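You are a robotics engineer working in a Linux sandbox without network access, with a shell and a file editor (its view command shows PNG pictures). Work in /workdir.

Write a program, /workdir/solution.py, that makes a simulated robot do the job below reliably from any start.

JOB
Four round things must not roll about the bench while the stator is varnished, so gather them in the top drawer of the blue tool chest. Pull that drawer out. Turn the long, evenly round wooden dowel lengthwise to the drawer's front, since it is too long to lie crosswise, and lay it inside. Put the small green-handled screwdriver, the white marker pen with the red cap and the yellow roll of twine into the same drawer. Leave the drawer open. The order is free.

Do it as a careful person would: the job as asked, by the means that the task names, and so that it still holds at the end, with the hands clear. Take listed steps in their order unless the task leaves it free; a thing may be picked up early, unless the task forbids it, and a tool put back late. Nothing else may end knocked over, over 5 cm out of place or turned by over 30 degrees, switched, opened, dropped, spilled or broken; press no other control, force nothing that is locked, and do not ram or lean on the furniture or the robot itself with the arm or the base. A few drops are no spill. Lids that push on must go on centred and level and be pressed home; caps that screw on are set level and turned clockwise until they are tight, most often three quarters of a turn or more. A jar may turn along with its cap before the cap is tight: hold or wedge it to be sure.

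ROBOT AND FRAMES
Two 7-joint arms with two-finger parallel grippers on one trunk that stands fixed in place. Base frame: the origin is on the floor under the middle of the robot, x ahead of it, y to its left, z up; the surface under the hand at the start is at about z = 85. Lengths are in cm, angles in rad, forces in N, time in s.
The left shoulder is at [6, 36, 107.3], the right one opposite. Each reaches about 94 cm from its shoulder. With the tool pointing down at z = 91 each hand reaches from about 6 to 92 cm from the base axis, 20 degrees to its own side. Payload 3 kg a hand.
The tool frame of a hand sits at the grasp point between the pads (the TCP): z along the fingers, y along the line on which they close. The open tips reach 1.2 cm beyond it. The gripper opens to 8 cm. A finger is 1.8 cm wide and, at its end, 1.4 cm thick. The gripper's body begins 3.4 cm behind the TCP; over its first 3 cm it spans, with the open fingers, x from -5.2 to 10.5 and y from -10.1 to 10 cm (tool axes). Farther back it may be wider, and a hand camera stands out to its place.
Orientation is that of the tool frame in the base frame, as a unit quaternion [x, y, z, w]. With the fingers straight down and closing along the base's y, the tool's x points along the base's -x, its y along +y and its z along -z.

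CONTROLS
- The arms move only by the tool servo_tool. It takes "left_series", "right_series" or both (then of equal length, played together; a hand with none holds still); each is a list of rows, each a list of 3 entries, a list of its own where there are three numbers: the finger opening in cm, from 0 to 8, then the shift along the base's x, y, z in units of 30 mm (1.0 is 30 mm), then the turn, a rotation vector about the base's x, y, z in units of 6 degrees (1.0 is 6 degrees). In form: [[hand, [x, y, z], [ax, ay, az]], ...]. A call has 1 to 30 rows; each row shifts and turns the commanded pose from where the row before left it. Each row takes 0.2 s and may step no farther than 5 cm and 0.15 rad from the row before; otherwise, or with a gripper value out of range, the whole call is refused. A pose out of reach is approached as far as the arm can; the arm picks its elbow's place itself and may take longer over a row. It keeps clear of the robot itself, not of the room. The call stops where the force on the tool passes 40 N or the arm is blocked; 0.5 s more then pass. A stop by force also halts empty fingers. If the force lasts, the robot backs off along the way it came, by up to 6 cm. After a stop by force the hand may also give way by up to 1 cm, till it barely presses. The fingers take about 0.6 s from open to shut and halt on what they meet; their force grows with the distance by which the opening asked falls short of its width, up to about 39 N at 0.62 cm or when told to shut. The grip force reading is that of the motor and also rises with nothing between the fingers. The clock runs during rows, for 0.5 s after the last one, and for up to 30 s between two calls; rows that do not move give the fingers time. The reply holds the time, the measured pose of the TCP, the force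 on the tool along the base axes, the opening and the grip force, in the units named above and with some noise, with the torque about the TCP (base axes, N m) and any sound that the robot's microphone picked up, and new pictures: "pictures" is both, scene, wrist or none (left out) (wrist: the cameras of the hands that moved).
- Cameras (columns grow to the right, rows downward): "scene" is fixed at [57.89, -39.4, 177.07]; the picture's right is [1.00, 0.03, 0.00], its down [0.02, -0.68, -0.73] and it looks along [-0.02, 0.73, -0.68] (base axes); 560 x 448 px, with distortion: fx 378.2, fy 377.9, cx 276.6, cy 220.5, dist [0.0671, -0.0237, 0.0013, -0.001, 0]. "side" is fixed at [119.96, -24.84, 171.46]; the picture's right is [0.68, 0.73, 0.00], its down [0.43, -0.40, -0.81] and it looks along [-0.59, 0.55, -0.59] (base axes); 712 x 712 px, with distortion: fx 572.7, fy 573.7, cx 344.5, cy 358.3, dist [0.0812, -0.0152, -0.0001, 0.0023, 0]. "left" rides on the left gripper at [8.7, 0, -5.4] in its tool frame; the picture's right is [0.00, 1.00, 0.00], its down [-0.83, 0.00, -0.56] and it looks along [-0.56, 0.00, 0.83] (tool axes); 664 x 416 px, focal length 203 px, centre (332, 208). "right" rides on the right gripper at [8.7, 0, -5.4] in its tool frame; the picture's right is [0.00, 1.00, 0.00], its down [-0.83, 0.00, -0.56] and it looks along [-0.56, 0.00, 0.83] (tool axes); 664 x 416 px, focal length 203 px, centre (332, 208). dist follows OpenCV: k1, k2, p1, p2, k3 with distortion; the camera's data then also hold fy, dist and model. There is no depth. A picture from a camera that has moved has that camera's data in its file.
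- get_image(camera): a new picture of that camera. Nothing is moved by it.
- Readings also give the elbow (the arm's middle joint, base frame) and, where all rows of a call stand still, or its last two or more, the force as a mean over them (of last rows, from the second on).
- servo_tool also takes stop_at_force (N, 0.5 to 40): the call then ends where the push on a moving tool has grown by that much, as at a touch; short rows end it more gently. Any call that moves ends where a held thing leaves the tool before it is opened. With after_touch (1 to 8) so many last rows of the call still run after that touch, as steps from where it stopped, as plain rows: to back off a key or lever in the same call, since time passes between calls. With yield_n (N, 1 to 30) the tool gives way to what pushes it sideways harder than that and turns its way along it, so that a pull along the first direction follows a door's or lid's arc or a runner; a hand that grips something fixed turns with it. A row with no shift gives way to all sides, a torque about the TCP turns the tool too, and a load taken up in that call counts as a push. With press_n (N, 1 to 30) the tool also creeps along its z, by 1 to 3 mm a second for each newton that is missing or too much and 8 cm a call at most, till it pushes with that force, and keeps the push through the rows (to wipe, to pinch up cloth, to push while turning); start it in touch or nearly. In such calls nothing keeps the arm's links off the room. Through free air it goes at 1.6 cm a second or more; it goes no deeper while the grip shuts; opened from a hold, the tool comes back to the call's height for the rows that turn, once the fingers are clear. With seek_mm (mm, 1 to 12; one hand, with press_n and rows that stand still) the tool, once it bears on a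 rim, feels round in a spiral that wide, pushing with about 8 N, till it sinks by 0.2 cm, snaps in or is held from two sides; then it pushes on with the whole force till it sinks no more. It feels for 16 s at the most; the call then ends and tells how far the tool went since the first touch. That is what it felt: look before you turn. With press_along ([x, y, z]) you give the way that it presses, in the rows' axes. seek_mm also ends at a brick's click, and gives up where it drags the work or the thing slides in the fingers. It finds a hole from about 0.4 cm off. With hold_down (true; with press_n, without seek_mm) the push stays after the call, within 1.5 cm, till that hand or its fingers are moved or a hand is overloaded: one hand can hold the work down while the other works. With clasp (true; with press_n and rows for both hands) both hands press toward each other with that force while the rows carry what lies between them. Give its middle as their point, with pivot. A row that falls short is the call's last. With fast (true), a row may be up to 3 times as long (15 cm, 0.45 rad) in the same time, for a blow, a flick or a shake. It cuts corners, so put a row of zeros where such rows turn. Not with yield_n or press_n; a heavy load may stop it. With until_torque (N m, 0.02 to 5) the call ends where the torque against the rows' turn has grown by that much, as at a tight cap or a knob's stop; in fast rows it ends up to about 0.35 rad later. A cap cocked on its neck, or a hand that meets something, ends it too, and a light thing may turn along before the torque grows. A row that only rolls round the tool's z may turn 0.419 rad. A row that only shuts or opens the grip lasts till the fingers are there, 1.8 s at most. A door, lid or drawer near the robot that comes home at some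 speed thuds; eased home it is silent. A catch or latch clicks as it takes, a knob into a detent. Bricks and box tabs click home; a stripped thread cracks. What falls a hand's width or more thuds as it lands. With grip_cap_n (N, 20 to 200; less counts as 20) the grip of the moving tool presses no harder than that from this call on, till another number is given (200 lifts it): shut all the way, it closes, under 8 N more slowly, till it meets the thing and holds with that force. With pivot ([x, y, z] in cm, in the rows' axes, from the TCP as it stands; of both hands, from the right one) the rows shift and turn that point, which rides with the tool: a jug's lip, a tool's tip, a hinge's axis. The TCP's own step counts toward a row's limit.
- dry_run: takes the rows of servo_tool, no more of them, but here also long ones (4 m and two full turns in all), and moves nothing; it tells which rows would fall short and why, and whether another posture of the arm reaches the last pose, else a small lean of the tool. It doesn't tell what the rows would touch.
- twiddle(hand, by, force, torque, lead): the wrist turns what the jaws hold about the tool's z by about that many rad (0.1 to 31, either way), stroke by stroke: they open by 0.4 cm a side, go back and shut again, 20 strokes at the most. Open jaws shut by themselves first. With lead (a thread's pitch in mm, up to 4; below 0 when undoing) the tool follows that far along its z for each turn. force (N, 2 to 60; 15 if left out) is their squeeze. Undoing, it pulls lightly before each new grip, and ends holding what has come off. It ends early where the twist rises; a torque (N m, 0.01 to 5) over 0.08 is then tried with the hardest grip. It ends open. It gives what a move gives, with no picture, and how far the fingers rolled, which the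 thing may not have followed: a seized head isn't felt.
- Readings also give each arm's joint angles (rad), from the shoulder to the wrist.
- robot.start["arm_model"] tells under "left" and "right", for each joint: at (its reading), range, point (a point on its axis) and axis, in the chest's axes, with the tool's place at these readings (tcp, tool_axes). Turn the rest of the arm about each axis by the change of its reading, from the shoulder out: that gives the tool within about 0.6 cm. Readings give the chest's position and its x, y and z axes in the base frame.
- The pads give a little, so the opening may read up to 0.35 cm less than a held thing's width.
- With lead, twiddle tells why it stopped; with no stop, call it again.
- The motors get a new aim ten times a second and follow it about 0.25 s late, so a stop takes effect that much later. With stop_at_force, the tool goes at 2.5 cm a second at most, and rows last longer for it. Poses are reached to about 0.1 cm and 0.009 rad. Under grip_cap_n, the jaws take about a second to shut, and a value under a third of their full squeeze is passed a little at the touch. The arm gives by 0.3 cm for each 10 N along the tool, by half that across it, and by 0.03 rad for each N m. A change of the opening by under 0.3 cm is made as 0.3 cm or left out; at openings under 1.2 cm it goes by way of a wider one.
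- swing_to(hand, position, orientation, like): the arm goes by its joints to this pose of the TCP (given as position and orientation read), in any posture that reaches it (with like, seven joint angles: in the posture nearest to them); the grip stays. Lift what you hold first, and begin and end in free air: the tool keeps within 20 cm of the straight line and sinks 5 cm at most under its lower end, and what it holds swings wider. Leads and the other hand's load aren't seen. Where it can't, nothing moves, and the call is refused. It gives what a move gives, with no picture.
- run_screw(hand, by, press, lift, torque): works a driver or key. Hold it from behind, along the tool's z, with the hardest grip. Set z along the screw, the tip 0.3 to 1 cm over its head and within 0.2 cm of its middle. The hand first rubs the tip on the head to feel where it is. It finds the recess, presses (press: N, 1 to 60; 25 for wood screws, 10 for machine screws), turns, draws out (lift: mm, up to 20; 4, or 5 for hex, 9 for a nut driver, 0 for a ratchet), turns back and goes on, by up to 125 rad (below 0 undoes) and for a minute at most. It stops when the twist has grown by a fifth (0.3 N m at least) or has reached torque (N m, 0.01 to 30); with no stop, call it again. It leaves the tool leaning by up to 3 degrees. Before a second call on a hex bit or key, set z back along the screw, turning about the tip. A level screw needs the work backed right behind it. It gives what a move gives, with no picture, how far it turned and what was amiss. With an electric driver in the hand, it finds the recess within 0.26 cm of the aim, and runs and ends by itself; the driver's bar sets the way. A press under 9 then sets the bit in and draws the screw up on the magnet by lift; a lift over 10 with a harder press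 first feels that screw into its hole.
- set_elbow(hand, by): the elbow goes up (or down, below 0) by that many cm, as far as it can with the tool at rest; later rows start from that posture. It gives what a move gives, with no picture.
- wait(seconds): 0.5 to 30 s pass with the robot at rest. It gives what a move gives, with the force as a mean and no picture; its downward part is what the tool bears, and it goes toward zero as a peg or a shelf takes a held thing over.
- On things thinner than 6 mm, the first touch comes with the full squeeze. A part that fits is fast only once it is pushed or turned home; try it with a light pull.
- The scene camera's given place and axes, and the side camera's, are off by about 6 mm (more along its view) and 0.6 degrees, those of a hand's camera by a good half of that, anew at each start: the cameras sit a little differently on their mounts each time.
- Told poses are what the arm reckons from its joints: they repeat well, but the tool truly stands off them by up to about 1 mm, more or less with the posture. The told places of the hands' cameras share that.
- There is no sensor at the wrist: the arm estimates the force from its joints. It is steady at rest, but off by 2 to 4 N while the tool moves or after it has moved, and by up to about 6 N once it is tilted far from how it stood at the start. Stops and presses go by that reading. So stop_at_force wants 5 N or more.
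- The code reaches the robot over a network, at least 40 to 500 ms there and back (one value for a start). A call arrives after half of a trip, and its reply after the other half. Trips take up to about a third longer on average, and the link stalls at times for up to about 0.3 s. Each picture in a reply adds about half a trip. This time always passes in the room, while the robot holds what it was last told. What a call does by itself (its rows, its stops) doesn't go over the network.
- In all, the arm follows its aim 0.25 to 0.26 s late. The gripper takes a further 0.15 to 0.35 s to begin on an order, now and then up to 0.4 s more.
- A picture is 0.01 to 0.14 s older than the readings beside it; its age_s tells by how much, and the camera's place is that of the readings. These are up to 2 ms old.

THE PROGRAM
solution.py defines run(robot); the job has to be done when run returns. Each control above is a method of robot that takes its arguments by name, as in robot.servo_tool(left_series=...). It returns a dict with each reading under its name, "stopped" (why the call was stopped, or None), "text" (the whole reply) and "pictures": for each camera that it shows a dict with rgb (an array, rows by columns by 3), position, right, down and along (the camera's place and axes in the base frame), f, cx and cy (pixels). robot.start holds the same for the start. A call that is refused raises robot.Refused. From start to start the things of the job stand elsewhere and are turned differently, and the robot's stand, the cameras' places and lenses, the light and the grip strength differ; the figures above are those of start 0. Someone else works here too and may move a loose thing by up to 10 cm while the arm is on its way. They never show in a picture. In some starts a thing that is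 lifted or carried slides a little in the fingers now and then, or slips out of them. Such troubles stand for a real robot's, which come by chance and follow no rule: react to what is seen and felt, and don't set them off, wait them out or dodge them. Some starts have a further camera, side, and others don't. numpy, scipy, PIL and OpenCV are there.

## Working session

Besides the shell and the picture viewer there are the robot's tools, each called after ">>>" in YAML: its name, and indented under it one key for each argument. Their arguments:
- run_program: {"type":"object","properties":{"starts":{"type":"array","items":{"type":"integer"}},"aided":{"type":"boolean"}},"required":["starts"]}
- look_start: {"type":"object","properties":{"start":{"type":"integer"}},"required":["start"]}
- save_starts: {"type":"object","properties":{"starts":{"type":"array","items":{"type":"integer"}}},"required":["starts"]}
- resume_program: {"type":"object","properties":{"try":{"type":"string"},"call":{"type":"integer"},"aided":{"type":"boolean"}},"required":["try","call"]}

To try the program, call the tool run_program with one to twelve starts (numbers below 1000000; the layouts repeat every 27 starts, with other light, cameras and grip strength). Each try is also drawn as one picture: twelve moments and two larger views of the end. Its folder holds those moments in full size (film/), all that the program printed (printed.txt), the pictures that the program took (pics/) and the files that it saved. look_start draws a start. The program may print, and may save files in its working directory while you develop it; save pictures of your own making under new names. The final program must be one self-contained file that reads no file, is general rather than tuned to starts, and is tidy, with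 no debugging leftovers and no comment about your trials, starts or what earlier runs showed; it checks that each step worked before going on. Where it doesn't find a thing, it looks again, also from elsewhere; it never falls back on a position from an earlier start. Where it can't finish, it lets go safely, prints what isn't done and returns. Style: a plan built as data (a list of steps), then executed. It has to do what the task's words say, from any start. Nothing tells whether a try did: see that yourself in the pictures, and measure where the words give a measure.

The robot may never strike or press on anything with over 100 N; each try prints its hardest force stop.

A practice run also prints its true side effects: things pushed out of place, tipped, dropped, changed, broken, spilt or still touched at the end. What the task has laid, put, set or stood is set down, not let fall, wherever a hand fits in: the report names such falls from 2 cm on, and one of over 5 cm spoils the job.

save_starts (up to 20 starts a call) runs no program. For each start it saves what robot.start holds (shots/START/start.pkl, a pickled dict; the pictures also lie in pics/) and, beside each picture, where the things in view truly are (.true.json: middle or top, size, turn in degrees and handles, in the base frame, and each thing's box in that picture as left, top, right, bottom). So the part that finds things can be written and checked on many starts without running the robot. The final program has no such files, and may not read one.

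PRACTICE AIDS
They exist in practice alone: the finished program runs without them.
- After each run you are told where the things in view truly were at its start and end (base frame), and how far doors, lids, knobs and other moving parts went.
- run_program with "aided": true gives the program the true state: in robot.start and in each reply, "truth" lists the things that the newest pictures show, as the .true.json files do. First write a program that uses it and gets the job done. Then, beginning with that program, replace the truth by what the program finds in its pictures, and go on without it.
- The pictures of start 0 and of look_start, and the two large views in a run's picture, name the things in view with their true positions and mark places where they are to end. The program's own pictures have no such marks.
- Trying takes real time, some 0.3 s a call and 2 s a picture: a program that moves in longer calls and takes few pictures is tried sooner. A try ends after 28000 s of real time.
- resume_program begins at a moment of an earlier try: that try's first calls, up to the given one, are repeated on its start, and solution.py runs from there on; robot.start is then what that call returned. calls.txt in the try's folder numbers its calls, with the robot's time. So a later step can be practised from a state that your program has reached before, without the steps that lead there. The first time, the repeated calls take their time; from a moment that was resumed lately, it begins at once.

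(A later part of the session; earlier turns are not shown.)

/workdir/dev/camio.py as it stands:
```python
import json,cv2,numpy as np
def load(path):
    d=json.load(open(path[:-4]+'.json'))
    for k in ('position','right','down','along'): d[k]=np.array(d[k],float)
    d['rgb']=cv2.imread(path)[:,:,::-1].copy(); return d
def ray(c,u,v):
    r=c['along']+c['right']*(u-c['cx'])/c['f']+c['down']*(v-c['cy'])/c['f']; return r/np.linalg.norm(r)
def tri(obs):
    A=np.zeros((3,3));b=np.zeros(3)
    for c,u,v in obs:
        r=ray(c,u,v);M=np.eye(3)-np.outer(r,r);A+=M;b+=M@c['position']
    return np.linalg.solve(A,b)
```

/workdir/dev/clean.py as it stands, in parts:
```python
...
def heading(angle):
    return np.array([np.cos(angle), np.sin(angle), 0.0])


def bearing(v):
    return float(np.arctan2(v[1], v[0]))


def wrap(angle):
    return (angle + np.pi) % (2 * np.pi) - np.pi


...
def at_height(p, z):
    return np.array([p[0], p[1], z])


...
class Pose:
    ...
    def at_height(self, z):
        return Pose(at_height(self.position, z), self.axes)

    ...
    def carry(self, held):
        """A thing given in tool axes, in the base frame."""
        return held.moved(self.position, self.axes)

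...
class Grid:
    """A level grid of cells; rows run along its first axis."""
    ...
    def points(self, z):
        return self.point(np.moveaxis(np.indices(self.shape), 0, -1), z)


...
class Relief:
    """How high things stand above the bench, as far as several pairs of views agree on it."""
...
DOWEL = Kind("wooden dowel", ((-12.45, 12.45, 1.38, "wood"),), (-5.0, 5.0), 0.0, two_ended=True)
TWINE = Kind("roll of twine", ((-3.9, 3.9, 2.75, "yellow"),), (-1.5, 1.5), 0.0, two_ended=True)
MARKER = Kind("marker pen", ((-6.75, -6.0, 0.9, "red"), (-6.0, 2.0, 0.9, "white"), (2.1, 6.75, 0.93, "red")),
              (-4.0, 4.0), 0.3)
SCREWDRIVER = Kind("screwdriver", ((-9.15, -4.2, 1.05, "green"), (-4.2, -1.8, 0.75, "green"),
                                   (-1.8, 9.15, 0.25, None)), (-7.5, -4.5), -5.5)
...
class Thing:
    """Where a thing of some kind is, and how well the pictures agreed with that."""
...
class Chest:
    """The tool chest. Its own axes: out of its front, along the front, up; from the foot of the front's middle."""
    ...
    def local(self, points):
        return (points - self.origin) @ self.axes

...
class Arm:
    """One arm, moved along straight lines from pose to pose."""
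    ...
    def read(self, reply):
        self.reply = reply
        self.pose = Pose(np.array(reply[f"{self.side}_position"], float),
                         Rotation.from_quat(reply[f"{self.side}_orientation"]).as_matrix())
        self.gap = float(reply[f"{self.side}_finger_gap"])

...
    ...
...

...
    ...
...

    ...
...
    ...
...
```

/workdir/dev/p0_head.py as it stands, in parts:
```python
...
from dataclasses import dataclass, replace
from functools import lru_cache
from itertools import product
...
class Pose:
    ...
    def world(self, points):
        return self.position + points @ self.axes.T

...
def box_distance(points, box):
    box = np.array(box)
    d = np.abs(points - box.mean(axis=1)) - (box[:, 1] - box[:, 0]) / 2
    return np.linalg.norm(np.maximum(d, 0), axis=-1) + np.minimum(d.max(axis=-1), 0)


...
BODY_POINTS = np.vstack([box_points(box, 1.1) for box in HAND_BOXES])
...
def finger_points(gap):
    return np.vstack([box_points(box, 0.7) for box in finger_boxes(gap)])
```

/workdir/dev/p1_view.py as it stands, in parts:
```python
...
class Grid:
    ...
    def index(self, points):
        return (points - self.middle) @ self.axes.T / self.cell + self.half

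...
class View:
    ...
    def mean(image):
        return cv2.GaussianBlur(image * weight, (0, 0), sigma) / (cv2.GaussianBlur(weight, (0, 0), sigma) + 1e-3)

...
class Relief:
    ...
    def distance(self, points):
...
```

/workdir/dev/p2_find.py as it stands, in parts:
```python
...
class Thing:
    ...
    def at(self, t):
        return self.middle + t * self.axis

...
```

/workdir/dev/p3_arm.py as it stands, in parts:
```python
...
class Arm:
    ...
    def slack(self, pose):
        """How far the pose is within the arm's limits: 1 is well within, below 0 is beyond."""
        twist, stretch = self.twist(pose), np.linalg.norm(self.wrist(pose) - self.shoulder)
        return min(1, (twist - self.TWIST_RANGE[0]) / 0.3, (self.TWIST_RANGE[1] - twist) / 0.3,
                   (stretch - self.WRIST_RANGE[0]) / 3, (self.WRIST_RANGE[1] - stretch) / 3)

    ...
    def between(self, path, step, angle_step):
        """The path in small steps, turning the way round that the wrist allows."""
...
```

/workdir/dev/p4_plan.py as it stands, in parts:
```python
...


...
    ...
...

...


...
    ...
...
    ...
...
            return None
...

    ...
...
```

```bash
    def grip(self, opening, **options):
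        self.opening = float(np.clip(opening, 0, WIDE_OPEN))
        self.play([[self.opening, [0, 0, 0], [0, 0, 0]]] * 3, **options)

    def look(self):
        picture = self.robot.get_image(camera=self.side)["pictures"][self.side]
        return View(picture, self.gap).remount(self.mounting_error)

    def look_from(self, pose):
        self.move(self.within_reach(pose))
        return self.look()
E
cat > p4_plan.py <<'E'


# ---------------------------------------------------------------- choosing grasps and places

LEAST_CLEARANCE = 0.35
RELEASE_PLAY = 0.9
REGRASP_COST = 9.0


def cheapest(candidates, *surcharges):
    """Yield (cost, item) from the cheapest on. Each surcharge is asked only when needed; None rules an item out."""
    heap = [(cost, order, 0, item) for order, (cost, item) in enumerate(candidates)]
    heapq.heapify(heap)
    while heap:
        cost, order, stage, item = heapq.heappop(heap)
        if stage == len(surcharges):
            yield cost, item
        elif (extra := surcharges[stage](item)) is not None:
            heapq.heappush(heap, (cost + extra, order, stage + 1, item))


def tightness(clearance, wanted, weight):
    return None if clearance < LEAST_CLEARANCE else weight * max(0.0, 1 - clearance / wanted) ** 2


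@dataclass(frozen=True)
class Grasp:
    """A way to take a thing: where along it, with the camera toward which end, and how the hand is turned."""
    along: float
    way: int
    pitch: float
    roll: float
    skew: float
    play: float
    run_up: float

    def opening(self, kind):
        width = (2 * kind.radius_at(self.along) + 1.8 * abs(np.sin(self.skew))) / np.cos(self.skew)
        return round(min(WIDE_OPEN, width + self.play), 1)

    def pose(self, thing, floor_z):
        """The pose that reaches as far round the thing as the floor lets the fingertips."""
        lengthwise = self.way * turn(UP, self.skew) @ thing.axis
        axes = turn(lengthwise, self.roll) @ pointing_down(lengthwise, self.pitch)
        pose = Pose(thing.at(self.along), axes)
        lowest = pose.world(finger_points(self.opening(thing.kind)))[:, 2].min()
        return pose.backed(max(0.3, (floor_z + 0.2 - lowest) / -axes[2, 2]))

    def held(self, thing, pose):
        """The thing in tool axes once the fingers have shut on it."""
        return pose.take(replace(thing, axis=turn(UP, self.skew) @ thing.axis,
                                 middle=thing.at(self.along) - self.along * turn(UP, self.skew) @ thing.axis))


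def grasp_candidates(kind):
    places = kind.best_grip + np.array([0, -1, 1, -2, 2, -3.5, 3.5, -5, 5, 7.5, 10, 12.5])
    for along, way, pitch, roll, skew, play, run_up in product(
            places[np.abs(places) < kind.half_length - 1], (-1, 1), np.radians([0, -15, 15, -30, 30, -45, 45]),
            np.radians([0, -12, 12, -24, 24]), np.radians([0, -18, 18, -35, 35]), (3.0, 1.6), (7.0, 18.0)):
        cost = 0.4 * abs(along - kind.best_grip) + 4 * abs(pitch) + 6 * abs(roll) + 7 * abs(skew)
        cost += 0.8 * (play < 2) + 0.3 * (run_up > 10) + 6 * (not kind.grips[0] <= along <= kind.grips[1])
        if cost < 16:
            yield cost, Grasp(along, way, pitch, roll, skew, play, run_up)


@dataclass(frozen=True)
class Spot:
    """Where a thing should lie in the drawer: its middle from the front wall and along it, and its axis."""
    behind_front: float
    along_front: float
    lengthwise: bool


SPOTS = {SCREWDRIVER: Spot(10.0, -17.3, False), MARKER: Spot(7.8, -13.2, False),
         TWINE: Spot(11.0, -7.0, False), DOWEL: Spot(4.2, 6.0, True)}


class Planner:
    """Chooses paths that keep the hand and its load clear of what is known to be there."""

    def __init__(self, arm, chest, relief, others, bad_poses):
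        self.arm, self.chest, self.relief, self.others, self.bad_poses = arm, chest, relief, others, bad_poses
        self.bench_z = relief.bench_z
        self.carry_z = self.bench_z + CARRY_HEIGHT
        self.place_costs = {}

    def distance(self, points):
        """Distance from all but the floors. Flat clutter and the other things are only worth avoiding."""
        clutter = self.relief.distance(points) - 0.3
        clutter = np.where(points[:, 2] < self.bench_z + 3.2, np.maximum(clutter, LEAST_CLEARANCE), clutter)
        return np.min([clutter, self.chest.distance(points, floor=False)]
                      + [thing.distance(points) for thing in self.others], axis=0)

    def clearance(self, poses, opening, held=None, distance=None):
        """The least distance of the hand, the wrist and the load from anything, over the poses."""
        distance = distance or self.distance
        shape = np.vstack([BODY_POINTS, finger_points(opening)] + ([held.skin()] if held else []))
        least = np.inf
        for pose in poses:
            centres, radii = self.arm.spheres(pose)
            points = pose.world(shape)
            least = min(least, distance(points).min(), (distance(centres) - radii).min(),
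                        points[:len(BODY_POINTS), 2].min() - self.bench_z)
            if least < LEAST_CLEARANCE:
                break
        return least

    def strain(self, path):
        """The cost of coming near the arm's limits or near a pose that has failed before."""
        slack = min(self.arm.slack(pose) for pose in path)
        if slack < 0:
            return None
        return 1.5 * (1 - slack) + 4 * sum(path[0].near(bad, 1.3, 0.2) for bad in self.bad_poses)

    def way_up(self, pose, held, run_up):
        """From a pose at the bench to the carrying height, round the open drawer if that is overhead."""
        path = [pose, pose.backed(run_up)]
        local = self.chest.local(path[-1].world(np.vstack([BODY_POINTS, held.skin()])))
        beneath = (np.abs(local[:, 1]) < Chest.HALF_WIDTH + 2) & (local[:, 2] < Chest.PANEL_TOP + 2)
        outward = self.chest.drawn + Chest.PULL_REACH + 2.5 - local[beneath, 0].min(initial=np.inf)
        if outward > 0:
            path.append(path[-1].shifted(outward * self.chest.out))
        path.append(path[-1].at_height(max(path[-1].position[2], self.bench_z + 25)))
        return path + [self.arm.within_reach(path[-1].at_height(self.carry_z))]

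    def grasp_path(self, thing, grasp, floor_z):
        """The path from the grasp up to the carrying height, and the thing as it will be held."""
        pose = grasp.pose(thing, floor_z)
        held = grasp.held(thing, pose)
        if floor_z > self.bench_z + 1:
            return [pose, pose.backed(grasp.run_up), pose.backed(grasp.run_up).at_height(self.carry_z)], held
        return self.way_up(pose, held, grasp.run_up), held

    def grasp_cost(self, thing, grasp, floor_z):
        pose, opening = grasp.pose(thing, floor_z), grasp.opening(thing.kind)
        if np.linalg.norm(thing.at(grasp.along) - pose.position) > 0.85 or self.arm.slack(pose) < 0:
            return None
        clearance = min(self.clearance([pose], opening), thing.distance(pose.world(BODY_POINTS)).min() + 1.5)
        if clearance < LEAST_CLEARANCE:
            return None
        path, held = self.grasp_path(thing, grasp, floor_z)
        strain, poses = self.strain(path), self.arm.between(path, 4.0, 0.2)
        if strain is None or self.clearance(poses[2:], opening, held) < LEAST_CLEARANCE:
            return None
        tight = tightness(min(clearance, self.clearance(poses[1:], opening)), 2.0, 9)
        return None if tight is None else strain + tight

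    def stowing_cost(self, thing, grasp, floor_z):
        """What it costs to get the thing into the drawer once it is held that way."""
        key = (grasp.along, grasp.way, grasp.pitch)
        if key not in self.place_costs:
            self.place_costs[key] = REGRASP_COST
            if thing.kind.grips[0] <= grasp.along <= thing.kind.grips[1]:
                held = grasp.held(thing, grasp.pose(thing, floor_z))
                self.place_costs[key] = min(REGRASP_COST, next(self.drawer_paths(held), (np.inf,))[0])
        return self.place_costs[key]

    def grasp(self, thing, floor_z):
        """The best grasp, and whether the thing can go from it straight into the drawer."""
        for _, grasp in cheapest(grasp_candidates(thing.kind), lambda g: self.grasp_cost(thing, g, floor_z),
                                 lambda g: self.stowing_cost(thing, g, floor_z)):
            return grasp, self.stowing_cost(thing, grasp, floor_z) < REGRASP_COST
        raise Trouble(f"there is no room to grasp the {thing.kind.name}")

    @staticmethod
    def laying_pose(held, middle, axis, roll=0.0):
        """The pose of the hand that lays the thing level at that place."""
        axes = turn(axis, roll) @ frame(axis, -UP) @ frame(held.axis, UP).T
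        return Pose(middle - axes @ held.middle, axes)

    def way_in(self, pose, held):
        """From a pose on the drawer's floor back up. An end that goes under the chest's top slides in first."""
        path = [pose, pose.shifted(0.9 * UP)]
        thing = path[-1].carry(held)
        way = -1 if thing.axis @ self.chest.out > 0 else 1
        inward, nose = way * thing.axis, thing.at(way * thing.kind.half_length)
        under, slope = 1.1 - self.chest.local(nose)[0], -inward @ self.chest.out
        if under > 0.4 and slope > 0.5:
            dip = thing.kind.radius - thing.kind.radius_at(way * thing.kind.half_length)
            for tilt, back in ((0.29, 0.6), (0.37, under / slope)):
                tilted = path[1].turned(turn(np.cross(UP, inward), tilt), nose)
                path.append(tilted.shifted(-back * inward - dip * UP))
        return path + [path[-1].at_height(self.carry_z + path[-1].position[2] - path[1].position[2])]

    def drawer_paths(self, held):
        """Yield (cost, path from the drawer's floor upward) for the ways to lay the held thing in the drawer."""
        kind, chest, spot = held.kind, self.chest, SPOTS[held.kind]
        opening = round(2 * kind.radius + RELEASE_PLAY, 1)

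        def path_for(behind, along, angle, roll):
            middle = chest.world(chest.front_wall - behind, along, Chest.FLOOR + kind.radius)
            return self.way_in(self.laying_pose(held, middle, heading(chest.angle + angle), roll), held)

        def path_cost(path, distance):
            clearance = self.clearance(path[:1], opening, held, distance)
            if clearance >= LEAST_CLEARANCE:
                poses = self.arm.between(path[1:-1], 1.5, 0.1) + path[-1:]
                clearance = min(clearance, self.clearance(poses, opening - RELEASE_PLAY, held, distance))
            if path[0].world(finger_points(opening))[:, 2].min() < chest.floor_z - 0.3:
                return None
            return tightness(clearance, 1.2, 8)

        @lru_cache(maxsize=None)
        def cost_in_empty_drawer(behind, angle, roll):
            return path_cost(path_for(behind, 0.0, angle, roll), lambda points: chest.distance(points, floor=False))

        def cost_among_contents(place):
            path = path_for(*place)
            strain = self.strain(path)
            cost = None if strain is None else path_cost(path, self.distance)
            return None if cost is None else strain + cost - cost_in_empty_drawer(place[0], *place[2:])

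        candidates = []
        for angle, roll in product(np.radians(range(0, 360, 10)), (0.0, -0.17, 0.17) if kind is TWINE else (0.0,)):
            askew = np.arcsin(abs(np.cos(angle) if spot.lengthwise else np.sin(angle)))
            if not spot.lengthwise or askew < 0.2:
                deep, wide = kind.half_length * np.abs(heading(angle)[:2])
                for behind, along in product(np.arange(deep + 0.5, Chest.INNER_DEPTH - deep - 0.3, 0.4),
                                             np.arange(wide + 1.5 - Chest.INNER_HALF_WIDTH,
                                                       Chest.INNER_HALF_WIDTH - wide - 1.4, 0.7)):
                    cost = 0.3 * abs(behind - spot.behind_front) + 0.25 * abs(along - spot.along_front)
                    candidates.append((cost + (12 if spot.lengthwise else 2.5) * askew + 5 * abs(roll),
                                       (behind, along, angle, roll)))
        for cost, place in cheapest(candidates, lambda place: cost_in_empty_drawer(place[0], *place[2:]),
                                    cost_among_contents):
            yield cost, path_for(*place)

    def bench_path(self, held, found_at):
        """The path from a free place of the bench upward, for laying the thing where it is easy to take anew."""
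        kind = held.kind
        easy = Grasp(kind.best_grip, -1, 0.0, 0.0, 0.0, 3.0, 7.0)
        opening = easy.opening(kind)

        def path_for(thing):
            return self.way_up(self.laying_pose(held, thing.middle, thing.axis), held, 7.0)

        def cost(thing):
            path = path_for(thing)
            costs = [self.strain(path), self.grasp_cost(thing, easy, self.bench_z)]
            if None not in costs:
                costs.append(tightness(self.clearance(self.arm.between(path, 4.0, 0.2), opening, held), 4.0, 9))
            return None if None in costs else sum(costs)

        candidates = []
        for share, along, angle in product(np.arange(0.1, 0.8, 0.1), (-24, -8, 8, 24), np.radians(range(0, 360, 20))):
            middle = at_height(found_at + share * (self.chest.world(0, along, 0) - found_at), self.bench_z + kind.radius)
            candidates.append((abs(share - 0.35), Thing(kind, middle, heading(angle))))
        for _, thing in cheapest(candidates, cost):
            return path_for(thing)
        raise Trouble(f"there is no free place to put the {kind.name} down")
E
cat > p5_job.py <<'E'


# ---------------------------------------------------------------- the job

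# Where the hand stands to survey the bench (x, y), and which way its camera looks (degrees).
SURVEY = [(44, 44, 45), (42, 33, 15), (40, 22, 0), (41, 11, 0), (38, 0, -10), (39, -10, -20), (36, -20, -30),
          (45, -17, -35), (52, -8, -60), (57, 3, -90), (60, 14, -135), (60, 26, -170), (56, 36, -150)]
SURVEY_Z = 124.0
RIGHT_ARM_PARKED = np.array([20.0, -58.0, 138.0])
BENCH_AREA = Grid((60, 15), (42, 65), 0.4)
CLEAR_FIT = 0.5


class Job:
    """The robot, what it has seen so far, and the actions that the plan is made of."""

    def __init__(self, robot):
        self.robot = robot
        self.arm, self.idle_arm = Arm(robot, "left"), Arm(robot, "right")
        self.bench_z, self.relief, self.chest = NOMINAL_BENCH_Z, None, None
        self.chest_measured = self.calibrated = False
        self.on_bench, self.in_drawer = {}, {}
        self.held, self.taken_from = None, None
        self.bad_poses = []

    @property
    def carry_z(self):
        return self.bench_z + CARRY_HEIGHT

    def planner(self, kind):
        others = [thing for things in (self.on_bench, self.in_drawer) for thing in things.values()
                  if thing.kind is not kind]
        return Planner(self.arm, self.chest, self.relief, others, self.bad_poses)

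    def park(self):
        self.idle_arm.move(Pose(RIGHT_ARM_PARKED, self.idle_arm.pose.axes))

    def survey(self):
        """Look over the bench for its relief, the chest and the four things."""
        self.arm.opening = WIDE_OPEN
        views = [self.arm.look_from(Pose(np.array([x, y, SURVEY_Z]), pointing_down(-heading(np.radians(degrees)))))
                 for x, y, degrees in SURVEY]
        if not self.calibrated:
            self.arm.mounting_error, self.bench_z = calibrate(views)
            views = [view.remount(self.arm.mounting_error) for view in views]
            self.calibrated = True
        if not self.chest_measured:
            fixed = [View(picture) for name, picture in self.robot.start["pictures"].items()
                     if name in ("scene", "side")]
            self.chest = find_chest(fixed + views, self.bench_z)
            if self.chest is None:
                raise Trouble("the tool chest was not found")
        self.relief = Relief(views, self.bench_z)
        self.relief.leave_out(self.chest, 4.0)
        for kind in SPOTS:
            if kind not in self.in_drawer:
                self.on_bench[kind] = find_thing(kind, views, BENCH_AREA, self.bench_z)
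                self.relief.leave_out(self.on_bench[kind], 1.5)

    def look_at_chest(self, spots):
        """Views down onto the chest from spots given in its own axes."""
        self.arm.opening = WIDE_OPEN
        return [self.arm.look_from(Pose(self.chest.world(*spot), pointing_down(self.chest.out))) for spot in spots]

    def measure(self):
        views = self.look_at_chest([(22, -4, 42), (14, -16, 46), (12, 2, 42)])
        self.chest = measure_chest(self.chest, views)
        self.chest_measured = True

    def open_drawer(self):
        arm, chest = self.arm, self.chest
        height = Chest.PULL_TOP - Chest.PULL_HEIGHT / 2
        on_pull = Pose(chest.world(chest.drawn + Chest.PULL_REACH - 0.5, 0, height), frame(-chest.out, -chest.side))
        arm.opening = Chest.PULL_HEIGHT + 1.7
        arm.move(on_pull.backed(10).shifted(12 * UP), on_pull.backed(10), on_pull.backed(4))
        if arm.feel(on_pull, force=8):
            raise Trouble("the fingers met something in front of the pull")
        arm.grip(0)
        if abs(arm.gap - Chest.PULL_HEIGHT) > 0.6:
            raise Trouble("the fingers missed the pull")
        start = arm.pose
        to_go = Chest.TRAVEL - chest.drawn
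        arm.play(arm.rows([start.backed(to_go - 1)], 0.5, 0.1), stop_at_force=25, yield_n=8)
        arm.feel(arm.pose.backed(2.5), force=8, step=0.15)
        self.chest = replace(chest, drawn=min(Chest.TRAVEL, chest.drawn + (arm.pose.position - start.position) @ chest.out))
        arm.grip(Chest.PULL_HEIGHT + 1.7)
        arm.move(arm.pose.backed(5), arm.pose.backed(5).at_height(self.carry_z + 3))
        self.inspect_drawer()

    def inspect_drawer(self):
        """See how far the drawer is out and what lies in it."""
        views = self.look_at_chest([(9, -13, 40), (9, 1, 39)])
        self.seen_chest = measure_drawer(self.chest, views)
        chest = self.chest
        floor = Grid(chest.world(chest.front_wall - 9, 0, 0), (9, Chest.INNER_HALF_WIDTH), 0.3, chest.angle)
        self.sightings = [find_thing(kind, views, floor, chest.floor_z) for kind in SPOTS]
        self.in_drawer = {thing.kind: thing for thing in self.sightings if thing.fit > CLEAR_FIT and chest.holds(thing)}
        for kind in self.in_drawer:
            self.on_bench.pop(kind, None)

    def sight(self, kind):
        """Look at the thing from above the place where it was last seen."""
        arm, last = self.arm, self.on_bench[kind]
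        arm.opening = WIDE_OPEN
        back = unit(at_height(arm.shoulder - last.middle, 0))
        view = arm.look_from(Pose(at_height(last.middle + 4 * back, self.carry_z), pointing_down(back)))
        thing = find_thing(kind, [view], Grid(last.middle, (18, 18), 0.3), self.bench_z)
        if thing.fit < CLEAR_FIT:
            raise Trouble(f"the {kind.name} is not where it was")
        self.on_bench[kind] = thing
        return thing

    def pick(self, kind):
        arm, thing = self.arm, self.sight(kind)
        planner = self.planner(kind)
        grasp, direct = planner.grasp(thing, self.bench_z)
        path, _ = planner.grasp_path(thing, grasp, self.bench_z)
        arm.move(*path[:1:-1])
        arm.opening = grasp.opening(kind)
        arm.move(path[1], step=2.5)
        seen = refine_lying(thing, [arm.look()])
        if seen.fit < CLEAR_FIT or seen.offset_from(thing) > 1.6:
            arm.move(*path[2:])
            raise Trouble(f"the {kind.name} has moved")
        path, held = planner.grasp_path(seen, grasp, self.bench_z)
        if arm.feel(path[0].backed(5), path[0]):
            if not arm.pose.near(path[0], 0.6, 0.1):
                self.bad_poses.append(path[0])
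                arm.move(*path[1:])
                raise Trouble("the hand met something on its way down")
            arm.move(arm.pose.shifted(0.2 * UP))
        self.last_look = refine_lying(seen, [arm.look()])
        held = grasp.held(seen, arm.pose)
        arm.grip(0)
        if abs(arm.gap - 2 * kind.radius_at(grasp.along)) > 0.7:
            arm.grip(grasp.opening(kind))
            arm.move(*path[1:])
            raise Trouble(f"the fingers missed the {kind.name}")
        self.held, self.taken_from = held, seen.middle
        arm.move(*path[1:], step=2.0)
        return direct

    def look_at_load(self):
        arm = self.arm
        thing, none = arm.pose.carry(self.held), np.zeros(3)
        seen = refine(thing, [arm.look()], [(0.6 * thing.axis, none), (0.15 * arm.pose.axes[:, 2], none),
                                            (none, 0.06 * arm.pose.axes[:, 1])])
        self.load_look = arm.pose.take(seen)

    def lay(self, path):
        """Follow the path down till the thing lies on the floor, let go and rise."""
        arm = self.arm
        arm.move(path[-1], step=2.5)
        arm.feel(*path[-2:0:-1], path[0].shifted(0.6 * UP), force=8)
        arm.feel(path[0].shifted(-0.6 * UP), force=5, step=0.12)
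        arm.grip(arm.gap + RELEASE_PLAY + 0.2)
        self.held = None
        arm.move(arm.pose.shifted(4 * UP), step=1.0)
        arm.move(arm.pose.at_height(self.carry_z))

    def stow(self, kind):
        while not self.pick(kind):
            path = self.planner(kind).bench_path(self.held, self.taken_from)
            self.on_bench[kind] = path[0].carry(self.held)
            self.lay(path)
        _, path = next(self.planner(kind).drawer_paths(self.held))
        self.arm.move(path[-1], step=2.5)
        self.look_at_load()
        self.lay(path)
        self.inspect_drawer()


def run(robot):
    job = Job(robot)
    job.park()
    job.survey()
    job.measure()
    job.open_drawer()
    for kind in SPOTS:
        for _ in range(3):
            try:
                if kind not in job.in_drawer:
                    job.stow(kind)
            except Trouble as trouble:
                print(trouble)
                if job.held:
                    job.held = None
                    job.arm.grip(8)
                job.arm.move(job.arm.within_reach(job.arm.pose.at_height(job.carry_z)))
E
cat > p9_debug.py <<'E'


# ---- debug
import time as _time, pickle as _pickle, traceback as _tb, json as _json
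np.set_printoptions(precision=2, suppress=True, linewidth=200)
_LOG = open("log.txt", "w")
_NAMES = {DOWEL: 'wooden dowel', TWINE: 'lacing twine roll', MARKER: 'marker pen', SCREWDRIVER: 'small screwdriver'}
_T = {}
_N = [0]
_JOB = [None]
def _log(*a):
    print(*a, file=_LOG); _LOG.flush()
def _truth(o):
    tr = o.get('truth') if isinstance(o, dict) else None
    if tr:
        for t in (tr['things'] if isinstance(tr, dict) else tr): _T[t['name']] = t
def _err(th):
    s = '%s %s yaw%.0f f%.2f' % (th.kind.name[:6], th.middle, np.degrees(bearing(th.axis)), th.fit)
    t = _T.get(_NAMES[th.kind])
    if t:
        a = np.radians(t['yaw'] + (90 if th.kind is TWINE else 0)); d = heading(a); e = th.middle - t['centre']
        da = np.degrees(bearing(th.axis) - a); p = 180 if th.kind.two_ended else 360; da = (da + p / 2) % p - p / 2
        s += ' err(%.1f %.1f %.1f %.0f)' % (e @ d, e @ np.cross(UP, d), e[2], da)
    return s
def _fmt(v):
    if isinstance(v, Thing): return _err(v)
    if isinstance(v, Chest):
        s = 'chest %s %.2f drawn %.2f f%.2f' % (v.origin, np.degrees(v.angle), v.drawn, v.fit)
        if 'h0' in _T: s += ' err %s' % (v.local(_T['h0']) - [3.4, 0, 24.2])
        return s
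    if isinstance(v, Grasp): return 'Grasp(t%.1f way%d p%.0f r%.0f k%.0f play%.1f run%.0f)' % (v.along, v.way, *np.degrees([v.pitch, v.roll, v.skew]), v.play, v.run_up)
    if isinstance(v, Pose):
        c = _JOB[0].chest if _JOB[0] else None
        return 'P%s%s z%s x%.0f' % (v.position, c.local(v.position) if c else '', v.axes[:, 2], np.degrees(bearing(v.axes[:, 0])))
    if isinstance(v, Kind): return v.name
    if isinstance(v, (tuple, list)): return '(' + ', '.join(_fmt(x) for x in v) + ')'
    return str(v)
class _Proxy:
    def __init__(s, r): s._r = r; s.start = r.start; s.Refused = r.Refused; _truth(r.start); d = _T.get('top tool chest drawer'); (d and _T.update(h0=np.array(d['handles'][0])))
    def __getattr__(s, n):
        f = getattr(s._r, n)
        def g(**kw):
            o = f(**kw); _N[0] += 1; _truth(o)
            if n == 'servo_tool' and 'left_series' in kw:
                c = _JOB[0].chest if _JOB[0] else None; p = np.array(o['left_position'])
                _log('  #%d t%.0f n%d %s p%s%s F%s gap%.2f/%.0f q%s %s' % (_N[0], o['time_s'], len(kw['left_series']), {k[:5]: v for k, v in kw.items() if k != 'left_series'} or '', p, c.local(p) if c else '', np.round(o['left_contact_force'], 0), o['left_finger_gap'], o['left_grip_force'], np.round(o['left_joint angles'], 1), o['stopped'] or ''), *[l for l in o['text'].split('\n') if 'sound' in l.lower() or 'heard' in l.lower()])
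            elif n == 'get_image': _log('  #%d pic' % _N[0])
            elif n != 'servo_tool': _log('  #%d' % _N[0], n, {k: v for k, v in o.items() if k in ('text', 'stopped')} if n != 'dry_run' else o)
            return o
        return g
def _trace(owner, name, result=True):
    f = getattr(owner, name) if owner else globals()[name]
    def g(*a, **k):
        t = _time.process_time()
        if owner is Job: _JOB[0] = a[0]; _log('>', name, _fmt([x for x in a[1:] if isinstance(x, (Kind, Pose, Thing))]))
        try: r = f(*a, **k)
        except Trouble as e: _log('! %s: %s' % (name, e)); raise
        if result: _log('<', name, _fmt(r), '[%.1fs]' % (_time.process_time() - t))
        return r
    setattr(owner, name, g) if owner else globals().__setitem__(name, g)
for _n in ('calibrate', 'find_chest', 'measure_chest', 'measure_drawer', 'find_thing'): _trace(None, _n)
for _n in [n for n in vars(Job) if callable(getattr(Job, n)) and not n.startswith('_') and n not in ('planner',) and not n.startswith('is_')]: _trace(Job, _n, False)
for _n in ('grasp', 'bench_path'): _trace(Planner, _n)
_rf = refine
def refine(thing, views, moves, *a, **k):
    import sys
    r = _rf(thing, views, moves, *a, **k)
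    fr = sys._getframe(1); names = [fr.f_code.co_name, fr.f_back.f_code.co_name]
    if 'find_thing' not in names and '<listcomp>' not in names: _log('< refine', names, _fmt(r), 'moved %.2f' % r.offset_from(thing), ('inhand %s %s <- %s %s' % (_JOB[0].arm.pose.take(r).middle, _JOB[0].arm.pose.take(r).axis, _JOB[0].held.middle, _JOB[0].held.axis)) if _JOB[0].held else '')
    return r
_dp = Planner.drawer_paths
def _drawer_paths(self, held, *a, **k):
    t = _time.process_time()
    for c, p in _dp(self, held, *a, **k):
        th = p[0].carry(held)
        _log('  place cost %.2f at %s ang %.0f n%d [%.1fs]' % (c, self.chest.local(th.middle), np.degrees(wrap(bearing(th.axis) - self.chest.angle)), len(p), _time.process_time() - t)); yield c, p
    _log('  no more places [%.1fs]' % (_time.process_time() - t))
Planner.drawer_paths = _drawer_paths
_run = run
def run(robot):
    try: _run(_Proxy(robot))
    except Exception:
        _log(_tb.format_exc()); print('CRASH')
    j = _JOB[0]
    if j is not None and j.relief is not None:
        cv2.imwrite('relief.png', cv2.applyColorMap(np.uint8(np.sqrt(j.relief.heights / 32) * 255), cv2.COLORMAP_TURBO))
        np.savez_compressed('state.npz', heights=j.relief.heights, err=j.arm.mounting_error, bench=j.bench_z, origin=j.chest.origin, angle=j.chest.angle)
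E
cat > build.sh <<'E'
#!/bin/bash
cd /workdir/dev
cat p0_head.py p1_view.py p2_find.py p3_arm.py p4_plan.py p5_job.py > clean.py
if [ "$1" = final ]; then cp clean.py ../solution.py; else cat clean.py p9_debug.py > ../solution.py; fi
python -m pyflakes clean.py 2>/dev/null; python -c "import ast;ast.parse(open('/workdir/solution.py').read())"; wc -l clean.py
E
chmod +x build.sh; ./build.sh; grep -n "^$" -c clean.py; sed -n 1,12p ../runs/005_start4/calls.txt; ls ../runs/005_start4/pics | head -12
```

```text
1295 clean.py
235
1 4.6 s servo_tool
2 8.6 s servo_tool
3 9.9 s servo_tool
4 11.3 s servo_tool
5 12.7 s servo_tool
6 13.9 s servo_tool
7 15.5 s servo_tool
8 16.7 s servo_tool
9 18.5 s servo_tool
10 20.6 s servo_tool
11 23.2 s servo_tool
12 24.9 s servo_tool
000_left.json
000_left.png
000_right.json
000_right.png
000_scene.json
000_scene.png
000_side.json
000_side.png
002_left.json
002_left.png
004_left.json
004_left.png
```

```bash
cd /workdir/dev
cat > lib.py <<'E'
import glob,json,re,time,sys,pickle,os
import camio
exec(open('/workdir/dev/clean.py').read())
np.set_printoptions(precision=2,suppress=True,linewidth=170)
NAMES={DOWEL:'wooden dowel',TWINE:'lacing twine roll',MARKER:'marker pen',SCREWDRIVER:'small screwdriver'}
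def truth(start):
    T={}
    for f in glob.glob(f'/workdir/shots/{start%27}/pics/*.true.json'):
        for t in json.load(open(f))['things']: T[t['name']]=t
    return T
def true_thing(kind,T):
    t=T[NAMES[kind]]; return Thing(kind,at_height(t['centre'],85+kind.radius),heading(np.radians(t['yaw']+(90 if kind is TWINE else 0))),1)
def true_chest(T,drawn=17.5):
    h=np.array(T['top tool chest drawer']['handles'][0]); a=np.radians(-121)
    return Chest(at_height(h-3.4*heading(a),85),a,drawn)
class FakeRobot:
    start={'left_position':[30,40,130],'left_orientation':[0,1,0,0],'left_finger_gap':8}
def synth_relief(chest):
    r=Relief.__new__(Relief); r.grid=Grid((60,10),(45,70),0.5); r.bench_z=85.; r.field=None
    P=r.grid.points(0); off=chest.origin+3.4*chest.out-[69.9,60,85]
    h=np.zeros(r.grid.shape)
    h[np.linalg.norm(P-off-[49.9,-4.3,0],axis=-1)<4.6]=13
    h[np.linalg.norm(P-off-[56,-27,0],axis=-1)<10]=21
    d=np.abs(P-off-[66,-6,0]); h[(d[...,0]<7)&(d[...,1]<2.8)]=1.5
    r.heights=h; return r
def fg(v): return 'Grasp(t%.1f way%d p%.0f r%.0f k%.0f play%.1f run%.0f)' % (v.along, v.way, *np.degrees([v.pitch, v.roll, v.skew]), v.play, v.run_up)
E
cat > t7.py <<'E'
from lib import *
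arm=Arm(FakeRobot,'left')
for st in map(int,sys.argv[1:]) if len(sys.argv)>1 else range(27):
    T=truth(st); chest=true_chest(T); rel=synth_relief(chest)
    if any(n not in T for n in NAMES.values()): print(st,'missing'); continue
    things={k:true_thing(k,T) for k in SPOTS}; print('layout',st)
    for k in SPOTS:
        t=time.time(); P=Planner(arm,chest,rel,[v for v in things.values() if v.kind is not k],[])
        try:
            g,direct=P.grasp(things[k],85.); path,held=P.grasp_path(things[k],g,85.); s='  %-6s %s %.2f '%(k.name[:6],fg(g),P.grasp_cost(things[k],g,85.))
            if not direct:
                p=P.bench_path(held,things[k].middle); things[k]=p[0].carry(held); s+=' REGRASP %s '%things[k].middle
                g,direct=P.grasp(things[k],85.); path,held=P.grasp_path(things[k],g,85.); s+=fg(g)
            c,p=next(P.drawer_paths(held)); th=things[k]=p[0].carry(held)
            print(s,'-> %.2f %s ang %.0f n%d [%.1fs]'%(c,chest.local(th.middle)[:2],np.degrees(wrap(bearing(th.axis)-chest.angle)),len(p),time.time()-t))
        except (Trouble,StopIteration) as e: print('  ',k.name,'FAIL',repr(e),'[%.1fs]'%(time.time()-t))
E
timeout 550 python t7.py 0 2 4 7 21 24
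```

```text
(no output)
```

```bash
cd /workdir/dev
cat > t8.py <<'E'
from lib import *
arm=Arm(FakeRobot,'left'); T=truth(0); chest=true_chest(T); rel=synth_relief(chest)
things={k:true_thing(k,T) for k in SPOTS}; k=SCREWDRIVER
P=Planner(arm,chest,rel,[v for v in things.values() if v.kind is not k],[])
t=time.time(); C=list(grasp_candidates(k)); print(len(C),len(BODY_POINTS),len(finger_points(5.0)),time.time()-t)
t=time.time(); rel.distance(BODY_POINTS); print('edt',time.time()-t)
C.sort(key=lambda c:c[0])
t=time.time()
for c,g in C[:300]: r=P.grasp_cost(things[k],g,85.)
print('300 grasps',time.time()-t)
pts=BODY_POINTS+[60,0,100]
for f in (rel.distance,chest.distance,things[MARKER].distance):
    t=time.time()
    for _ in range(50): f(pts)
    print((time.time()-t)/50)
g=C[0][1]; held=g.held(things[k],g.pose(things[k],85.)); print(fg(g),held.middle,held.axis)
t=time.time(); c,p=next(P.drawer_paths(held)); print(c,time.time()-t)
E
timeout 250 python -u t8.py
```

```text
10840 1492 336 0.026430606842041016
edt 0.5117323398590088
300 grasps 4.643620014190674
0.00013527393341064453
0.0011655139923095704
0.0003713178634643555
Grasp(t-5.5 way-1 p0 r0 k0 play3.0 run7) [-5.5  -0.    0.35] [-1.  0.  0.]
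1.3502420744878367 0.3435647487640381
```

```bash
cd /workdir/dev
python - <<'E'
s=open('p4_plan.py').read()
i=s.index('    def distance(self, points):'); j=s.index('    def clearance(')
s=s[:i]+'''    def distance(self, points):
        """Distance from all but the floors. Flat clutter counts as soft: it is only worth avoiding."""
        distance = self.relief.distance(points) - 0.3
        low = points[:, 2] < self.bench_z + 3.2
        distance[low] = np.maximum(distance[low] + 1.2, LEAST_CLEARANCE)
        for thing in self.others:
            near = np.abs(points[:, 2] - thing.middle[2]) < thing.kind.radius + 3
            distance[near] = np.minimum(distance[near], thing.distance(points[near]))
        return np.minimum(distance, self.chest_distance(points))

    def chest_distance(self, points):
        distance = self.chest.local(points)[:, 0] - self.chest.drawn - Chest.PULL_REACH
        near = distance < 4
        if near.any():
            distance[near] = self.chest.distance(points[near], floor=False)
        return distance

'''+s[j:]
i=s.index('    def grasp_cost('); j=s.index('    def stowing_cost(')
s=s[:i]+'''    def grasp_cost(self, thing, grasp, floor_z):
        pose = grasp.pose(thing, floor_z)
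        if np.linalg.norm(thing.at(grasp.along) - pose.position) > 0.85 or self.arm.slack(pose) < 0:
            return None
        if thing.distance(pose.world(BODY_POINTS)).min() < LEAST_CLEARANCE:
            return None
        return tightness(self.clearance([pose], grasp.opening(thing.kind)), 2.0, 9)

    def lifting_cost(self, thing, grasp, floor_z):
        path, held = self.grasp_path(thing, grasp, floor_z)
        poses, opening = self.arm.between(path, 4.0, 0.2), grasp.opening(thing.kind)
        if min(self.clearance(poses[1:2], opening), self.clearance(poses[2:], opening, held)) < LEAST_CLEARANCE:
            return None
        return self.strain(path)

'''+s[j:]
s=s.replace('''        for _, grasp in cheapest(grasp_candidates(thing.kind), lambda g: self.grasp_cost(thing, g, floor_z),
                                 lambda g: self.stowing_cost(thing, g, floor_z)):
''','''        surcharges = [partial(cost, thing, floor_z=floor_z)
                      for cost in (self.grasp_cost, self.stowing_cost, self.lifting_cost)]
        for _, grasp in cheapest(grasp_candidates(thing.kind), *surcharges):
''')
s=s.replace("lambda points: chest.distance(points, floor=False))","self.chest_distance)")
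s=s.replace("costs = [self.strain(path), self.grasp_cost(thing, easy, self.bench_z)]","costs = [self.strain(path), self.strain([easy.pose(thing, self.bench_z)]),\n                     self.grasp_cost(thing, easy, self.bench_z)]")
open('p4_plan.py','w').write(s)
s=open('p0_head.py').read()
s=s.replace('import lru_cache','import lru_cache, partial')
s=s.replace('''    box = np.array(box)
    d = np.abs(points - box.mean(axis=1)) - (box[:, 1] - box[:, 0]) / 2
    return np.linalg.norm(np.maximum(d, 0), axis=-1) + np.minimum(d.max(axis=-1), 0)
''','''    beyond = [np.maximum(lo - points[..., i], points[..., i] - hi) for i, (lo, hi) in enumerate(box)]
    return np.sqrt(sum(np.maximum(d, 0) ** 2 for d in beyond)) + np.minimum(np.max(beyond, axis=0), 0)
''')
open('p0_head.py','w').write(s)
E
./build.sh; timeout 100 python -u t8.py;  (timeout 400 python -u t7.py 0 2 4 > o1 & timeout 400 python -u t7.py 7 21 24 > o2; wait); cat o1 o2
```

```text
1307 clean.py
10840 1492 336 0.03614640235900879
edt 0.5654921531677246
300 grasps 0.19113993644714355
0.00013244152069091797
0.00036499500274658205
0.00014142513275146483
Grasp(t-5.5 way-1 p0 r0 k0 play3.0 run7) [-5.5  -0.    0.35] [-1.  0.  0.]
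layout 0
  screwd Grasp(t-6.5 way-1 p15 r0 k0 play3.0 run7) 0.29  -> 2.60 [  5.4  -11.47] ang -160 n5 [18.7s]
  marker Grasp(t0.3 way-1 p0 r0 k0 play3.0 run7) 0.00  -> 2.17 [ 7.65 -4.8 ] ang -180 n3 [43.5s]
  roll o Grasp(t0.0 way-1 p0 r0 k0 play3.0 run7) 0.00  -> 3.03 [6.9 1.5] ang -180 n3 [21.0s]
   wooden dowel FAIL StopIteration() [27.1s]
layout 2
  screwd Grasp(t-4.5 way-1 p15 r0 k18 play3.0 run7) 1.50  -> 1.55 [  5.65 -16.  ] ang -180 n5 [30.1s]
  marker Grasp(t1.3 way-1 p0 r0 k0 play3.0 run7) 0.00  -> 1.30 [ 7.65 -9.7 ] ang -180 n3 [37.8s]
  roll o Grasp(t0.0 way-1 p0 r0 k0 play3.0 run7) 0.00  -> 1.67 [ 6.5 -2.7] ang -180 n3 [3.8s]
   wooden dowel FAIL StopIteration() [28.8s]
layout 4
  screwd Grasp(t-5.5 way-1 p15 r0 k18 play3.0 run7) 2.43  -> 3.01 [  5.4  -14.27] ang -160 n5 [14.9s]
  marker Grasp(t1.3 way-1 p0 r0 k0 play3.0 run7) 0.00  -> 2.70 [ 7.65 -4.1 ] ang -180 n3 [50.9s]
  roll o Grasp(t0.0 way-1 p0 r0 k0 play3.0 run7) 0.00  -> 3.92 [6.5 2.9] ang -180 n3 [22.5s]
   wooden dowel FAIL StopIteration() [24.3s]
layout 7
  screwd Grasp(t-5.5 way1 p-15 r0 k0 play3.0 run7) 0.09  REGRASP [53.3  15.99 86.05] Grasp(t-5.5 way-1 p15 r0 k0 play3.0 run7) -> 1.73 [  5.65 -15.3 ] ang -180 n5 [25.1s]
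  marker Grasp(t1.3 way1 p15 r0 k0 play3.0 run7) 0.00  -> 0.95 [ 7.65 -9.7 ] ang 0 n3 [18.7s]
  roll o Grasp(t0.0 way-1 p0 r0 k0 play3.0 run7) 0.00  -> 1.67 [ 6.5 -2.7] ang -180 n3 [3.7s]
   wooden dowel FAIL StopIteration() [29.1s]
layout 21
  screwd Grasp(t4.5 way-1 p0 r0 k0 play3.0 run7) 0.18  REGRASP [59.65 24.13 86.05] Grasp(t-5.5 way-1 p15 r0 k0 play3.0 run7) -> 2.14 [  5.79 -16.51] ang -170 n5 [29.3s]
  marker Grasp(t0.3 way1 p0 r0 k0 play3.0 run7) 0.00  -> 0.77 [  7.65 -11.1 ] ang 0 n3 [1.4s]
  roll o Grasp(t-1.0 way-1 p0 r0 k0 play3.0 run7) 0.12  -> 1.87 [ 5.7 -4.1] ang -180 n3 [18.3s]
   wooden dowel FAIL StopIteration() [27.7s]
layout 24
  screwd Grasp(t-7.5 way-1 p15 r0 k18 play3.0 run7) 1.04  -> 1.78 [  5.79 -17.21] ang -170 n5 [17.8s]
  marker Grasp(t0.3 way-1 p0 r0 k0 play3.0 run7) 0.00  -> 0.47 [  7.65 -11.8 ] ang -180 n3 [1.0s]
  roll o Grasp(t-1.0 way-1 p0 r0 k0 play3.0 run7) 0.12  -> 1.70 [ 5.7 -4.8] ang -180 n3 [13.2s]
   wooden dowel FAIL StopIteration() [29.4s]Traceback (most recent call last):
  File "/workdir/dev/t8.py", line 17, in <module>
    t=time.time(); c,p=next(P.drawer_paths(held)); print(c,time.time()-t)
                       ~~~~^^^^^^^^^^^^^^^^^^^^^^
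StopIteration
```

```bash
cd /workdir/dev
sed -i 's/near = distance < 4$/near = distance < 10/; s/return tightness(clearance, 1.2, 8)/return tightness(clearance, 1.0, 8)/; s/0.25 \* abs(along - spot.along_front)/0.4 * abs(along - spot.along_front)/' p4_plan.py
./build.sh; (timeout 400 python -u t7.py 0 2 4 > o1 & timeout 400 python -u t7.py 7 21 24 > o2; wait); cat o1 o2
```

```text
1307 clean.py
layout 0
  screwd Grasp(t-5.5 way-1 p0 r0 k0 play3.0 run7) 0.00  -> 0.95 [  5.65 -16.  ] ang -180 n5 [1.3s]
  marker Grasp(t0.3 way1 p0 r0 k0 play3.0 run7) 0.00  -> 0.91 [  7.65 -11.1 ] ang 0 n3 [3.7s]
  roll o Grasp(t0.0 way-1 p0 r0 k0 play3.0 run7) 0.00  -> 1.42 [ 6.5 -4.8] ang -180 n3 [3.3s]
   wooden dowel FAIL StopIteration() [30.2s]
layout 2
  screwd Grasp(t-6.5 way-1 p0 r0 k-35 play3.0 run7) 0.00  -> 0.91 [  5.65 -16.  ] ang -180 n5 [18.3s]
  marker Grasp(t0.3 way1 p0 r0 k0 play3.0 run7) 0.00  -> 0.91 [  7.65 -11.1 ] ang 0 n3 [3.7s]
  roll o Grasp(t0.0 way-1 p0 r0 k0 play3.0 run7) 0.00  -> 1.42 [ 6.5 -4.8] ang -180 n3 [3.0s]
   wooden dowel FAIL StopIteration() [32.6s]
layout 4
  screwd Grasp(t-5.5 way-1 p15 r0 k18 play3.0 run7) 2.43  -> 1.65 [  5.79 -16.51] ang -170 n5 [9.9s]
  marker Grasp(t0.3 way1 p0 r0 k0 play3.0 run7) 0.00  -> 0.91 [  7.65 -11.1 ] ang 0 n3 [3.8s]
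  roll o Grasp(t0.0 way-1 p0 r0 k0 play3.0 run7) 0.00  -> 1.42 [ 6.5 -4.8] ang -180 n3 [3.2s]
   wooden dowel FAIL StopIteration() [35.5s]
layout 7
  screwd Grasp(t-5.5 way1 p0 r0 k-18 play3.0 run7) 0.00  -> 4.89 [  7.39 -13.62] ang -140 n5 [7.6s]
  marker Grasp(t0.3 way1 p0 r0 k0 play3.0 run7) 0.00  -> 3.43 [ 7.65 -4.8 ] ang 0 n3 [38.8s]
  roll o Grasp(t0.0 way-1 p0 r0 k0 play3.0 run7) 0.00  -> 3.94 [6.5 1.5] ang -180 n3 [56.1s]
   wooden dowel FAIL StopIteration() [31.4s]
layout 21
  screwd Grasp(t4.5 way-1 p0 r0 k0 play3.0 run7) 0.18  REGRASP [59.65 24.13 86.05] Grasp(t-5.5 way-1 p0 r0 k0 play3.0 run7) -> 0.95 [  5.65 -16.  ] ang -180 n5 [10.3s]
  marker Grasp(t0.3 way1 p0 r0 k0 play3.0 run7) 0.00  -> 0.91 [  7.65 -11.1 ] ang 0 n3 [3.8s]
  roll o Grasp(t-1.0 way-1 p0 r0 k0 play3.0 run7) 0.12  -> 1.99 [ 5.3 -4.8] ang -180 n3 [26.1s]
   wooden dowel FAIL StopIteration() [31.8s]
layout 24
  screwd Grasp(t-4.5 way1 p0 r0 k0 play3.0 run7) 0.03  -> 5.43 [  7.72 -12.49] ang -130 n3 [9.4s]
  marker Grasp(t0.3 way-1 p0 r0 k0 play3.0 run7) 0.00  -> 5.41 [ 7.66 -4.59] ang -160 n3 [96.1s]
```

```bash
cd /workdir; grep -v "^ *$" runs/004_start0/printed.txt | cut -c1-190 | head -40; sed -n '/def run/,$p' dev/ex2.py | head -50
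```

```text
chest top rim [ -3.82   0.06 116.23] F [-1.4 -0.3  0.1] stopped in row 13 (left hand): the force on the tool changed by as much as was asked; the commanded pose now lies on the row's line, a
panel top [ 13.23   0.05 112.28] F [ 0.3 -0.2  0. ] stopped in row 9 (left hand): the force on the tool changed by as much as was asked; the commanded pose now lies on the row's line, as far
floor, y along drawer axis [  8.05   0.01 108.22] F [0.  1.  1.7] stopped in row 12 (left hand): the force on the tool changed by as much as was asked; the commanded pose now lies on the row
body on chest [  6.8    0.05 109.12] F [-0.6 -1.6 -0.1] stopped in row 10 (left hand): the force on the tool changed by as much as was asked; the commanded pose now lies on the row's line, a
finger on panel [ 10.47   0.11 109.08] F [-0.6  1.6  0.1] stopped in row 19 (left hand): the force on the tool changed by as much as was asked; the commanded pose now lies on the row's line,
block on chest [  2.02   0.06 108.9 ] F [-1.9 -0.6 -0.2] stopped in row 16 (left hand): the force on the tool changed by as much as was asked; the commanded pose now lies on the row's line, 
finger on side [  4.93 -19.46 109.08] F [-0.3 -0.5  0.1] stopped in row 30 (left hand): the force on the tool changed by as much as was asked; the commanded pose now lies on the row's line, 
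q t 124.5 p [ 44.93   1.35 131.16] z [ 0.    0.83 -0.56] F [-1.8 -2.9 -0.3] gap 7.99 0.0 q [ 1.91 -0.83 -0.97  2.17 -0.1   0.68 -0.69] stop None
l t 125.3 p [ 45.05  22.04 121.96] z [ 0. -0. -1.] F [ 0. -1. -1.] gap 4.0 0.0 q [ 0.18 -0.46  0.13  2.15  0.06  1.45  0.29] stop None
l t 128.5 p [ 45.06  22.05 121.97] z [ 0. -0. -1.] F [-1.1 -0.8  1.3] gap 4.0 0.0 q [-0.12 -0.49  0.36  2.15  0.17  1.46  1.76] stop None
l t 131.7 p [ 44.89  22.05 122.01] z [-0.   -0.01 -1.  ] F [-0.4  0.1  0.1] gap 4.0 0.1 q [ 0.18 -0.46  0.13  2.15  0.06  1.45  0.28] stop None
l t 135.0 p [ 45.07  22.01 121.96] z [ 0. -0. -1.] F [-0.8 -1.1  0. ] gap 4.0 0.0 q [ 0.46 -0.46 -0.09  2.15 -0.04  1.44 -1.19] stop None
def run(robot):
    L=Arm(robot,'left'); Q=Arm(robot,'right')
    o=np.array([69.9,60,0]);u=np.array([-.515,-.857,0]);s=np.cross(UP,u)
    def W(a,b,z): return o+a*u+b*s+z*UP
    def say(t):
        p=L.p-o; print(t,np.array([p@u,p@s,p[2]]),'F',L.F,L.last['stopped'])
    def probe(t,a,b,z0,z1,R):
        L.move(W(a,b,120),R,gap=0); L.move(W(a,b,z0),R); L.move(W(a,b,z1),R,step=0.15,stop_at_force=5); say(t); L.move(W(a,b,120),R)
    Rl=down(-s)
    probe('chest top rim',-3.9,0,117.5,114,down(u))
    probe('panel top',13.3,0,113,109,down(u))
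    probe('floor, y along drawer axis',8.,0,109.5,104,Rl)
    L.move(W(8,0,109),Rl); L.move(W(3,0,109),Rl,step=0.15,stop_at_force=5); say('body on chest')
    L.move(W(8,0,109),Rl); L.move(W(13,0,109),Rl,step=0.15,stop_at_force=5); say('finger on panel')
    L.move(W(8,0,109),Rl); L.move(W(8,0,120),Rl); L.move(W(8,0,120),down(u)); L.move(W(4,0,109),down(u))
    L.move(W(-2,0,109),step=0.15,stop_at_force=5); say('block on chest')
    L.move(W(5,0,109)); L.move(W(5,-15,109)); L.move(W(5,-23,109),step=0.15,stop_at_force=5); say('finger on side')
    L.move(W(5,-15,109)); L.move(W(5,-15,122))
    Rq=frame([0,.83,-.56],[0,-.56,-.83])
    L.move([45,22,122],down([-1,0,0]),gap=4)
    cam=np.array([45,-8,127.])
    Q.move(cam-Rq@np.array([8.7,0,-5.4]),Rq); Q.say('q')
    for x in ([-1,0,0],[0,-1,0],[-1,0,0],[0,1,0]):
        L.move([45,22,122],down(x)); L.say('l'); robot.get_image(camera='right')
```

```bash
cd /workdir; cp solution.py /tmp/sol_keep.py; python - <<'E'
import cv2
a=cv2.imread('/workdir/runs/003_start0/pics/033_left.png')[250:416,60:330]
cv2.imwrite('/workdir/view/a.png',cv2.resize(a,None,fx=4,fy=4,interpolation=cv2.INTER_CUBIC))
E
```

```text
(no output)
```

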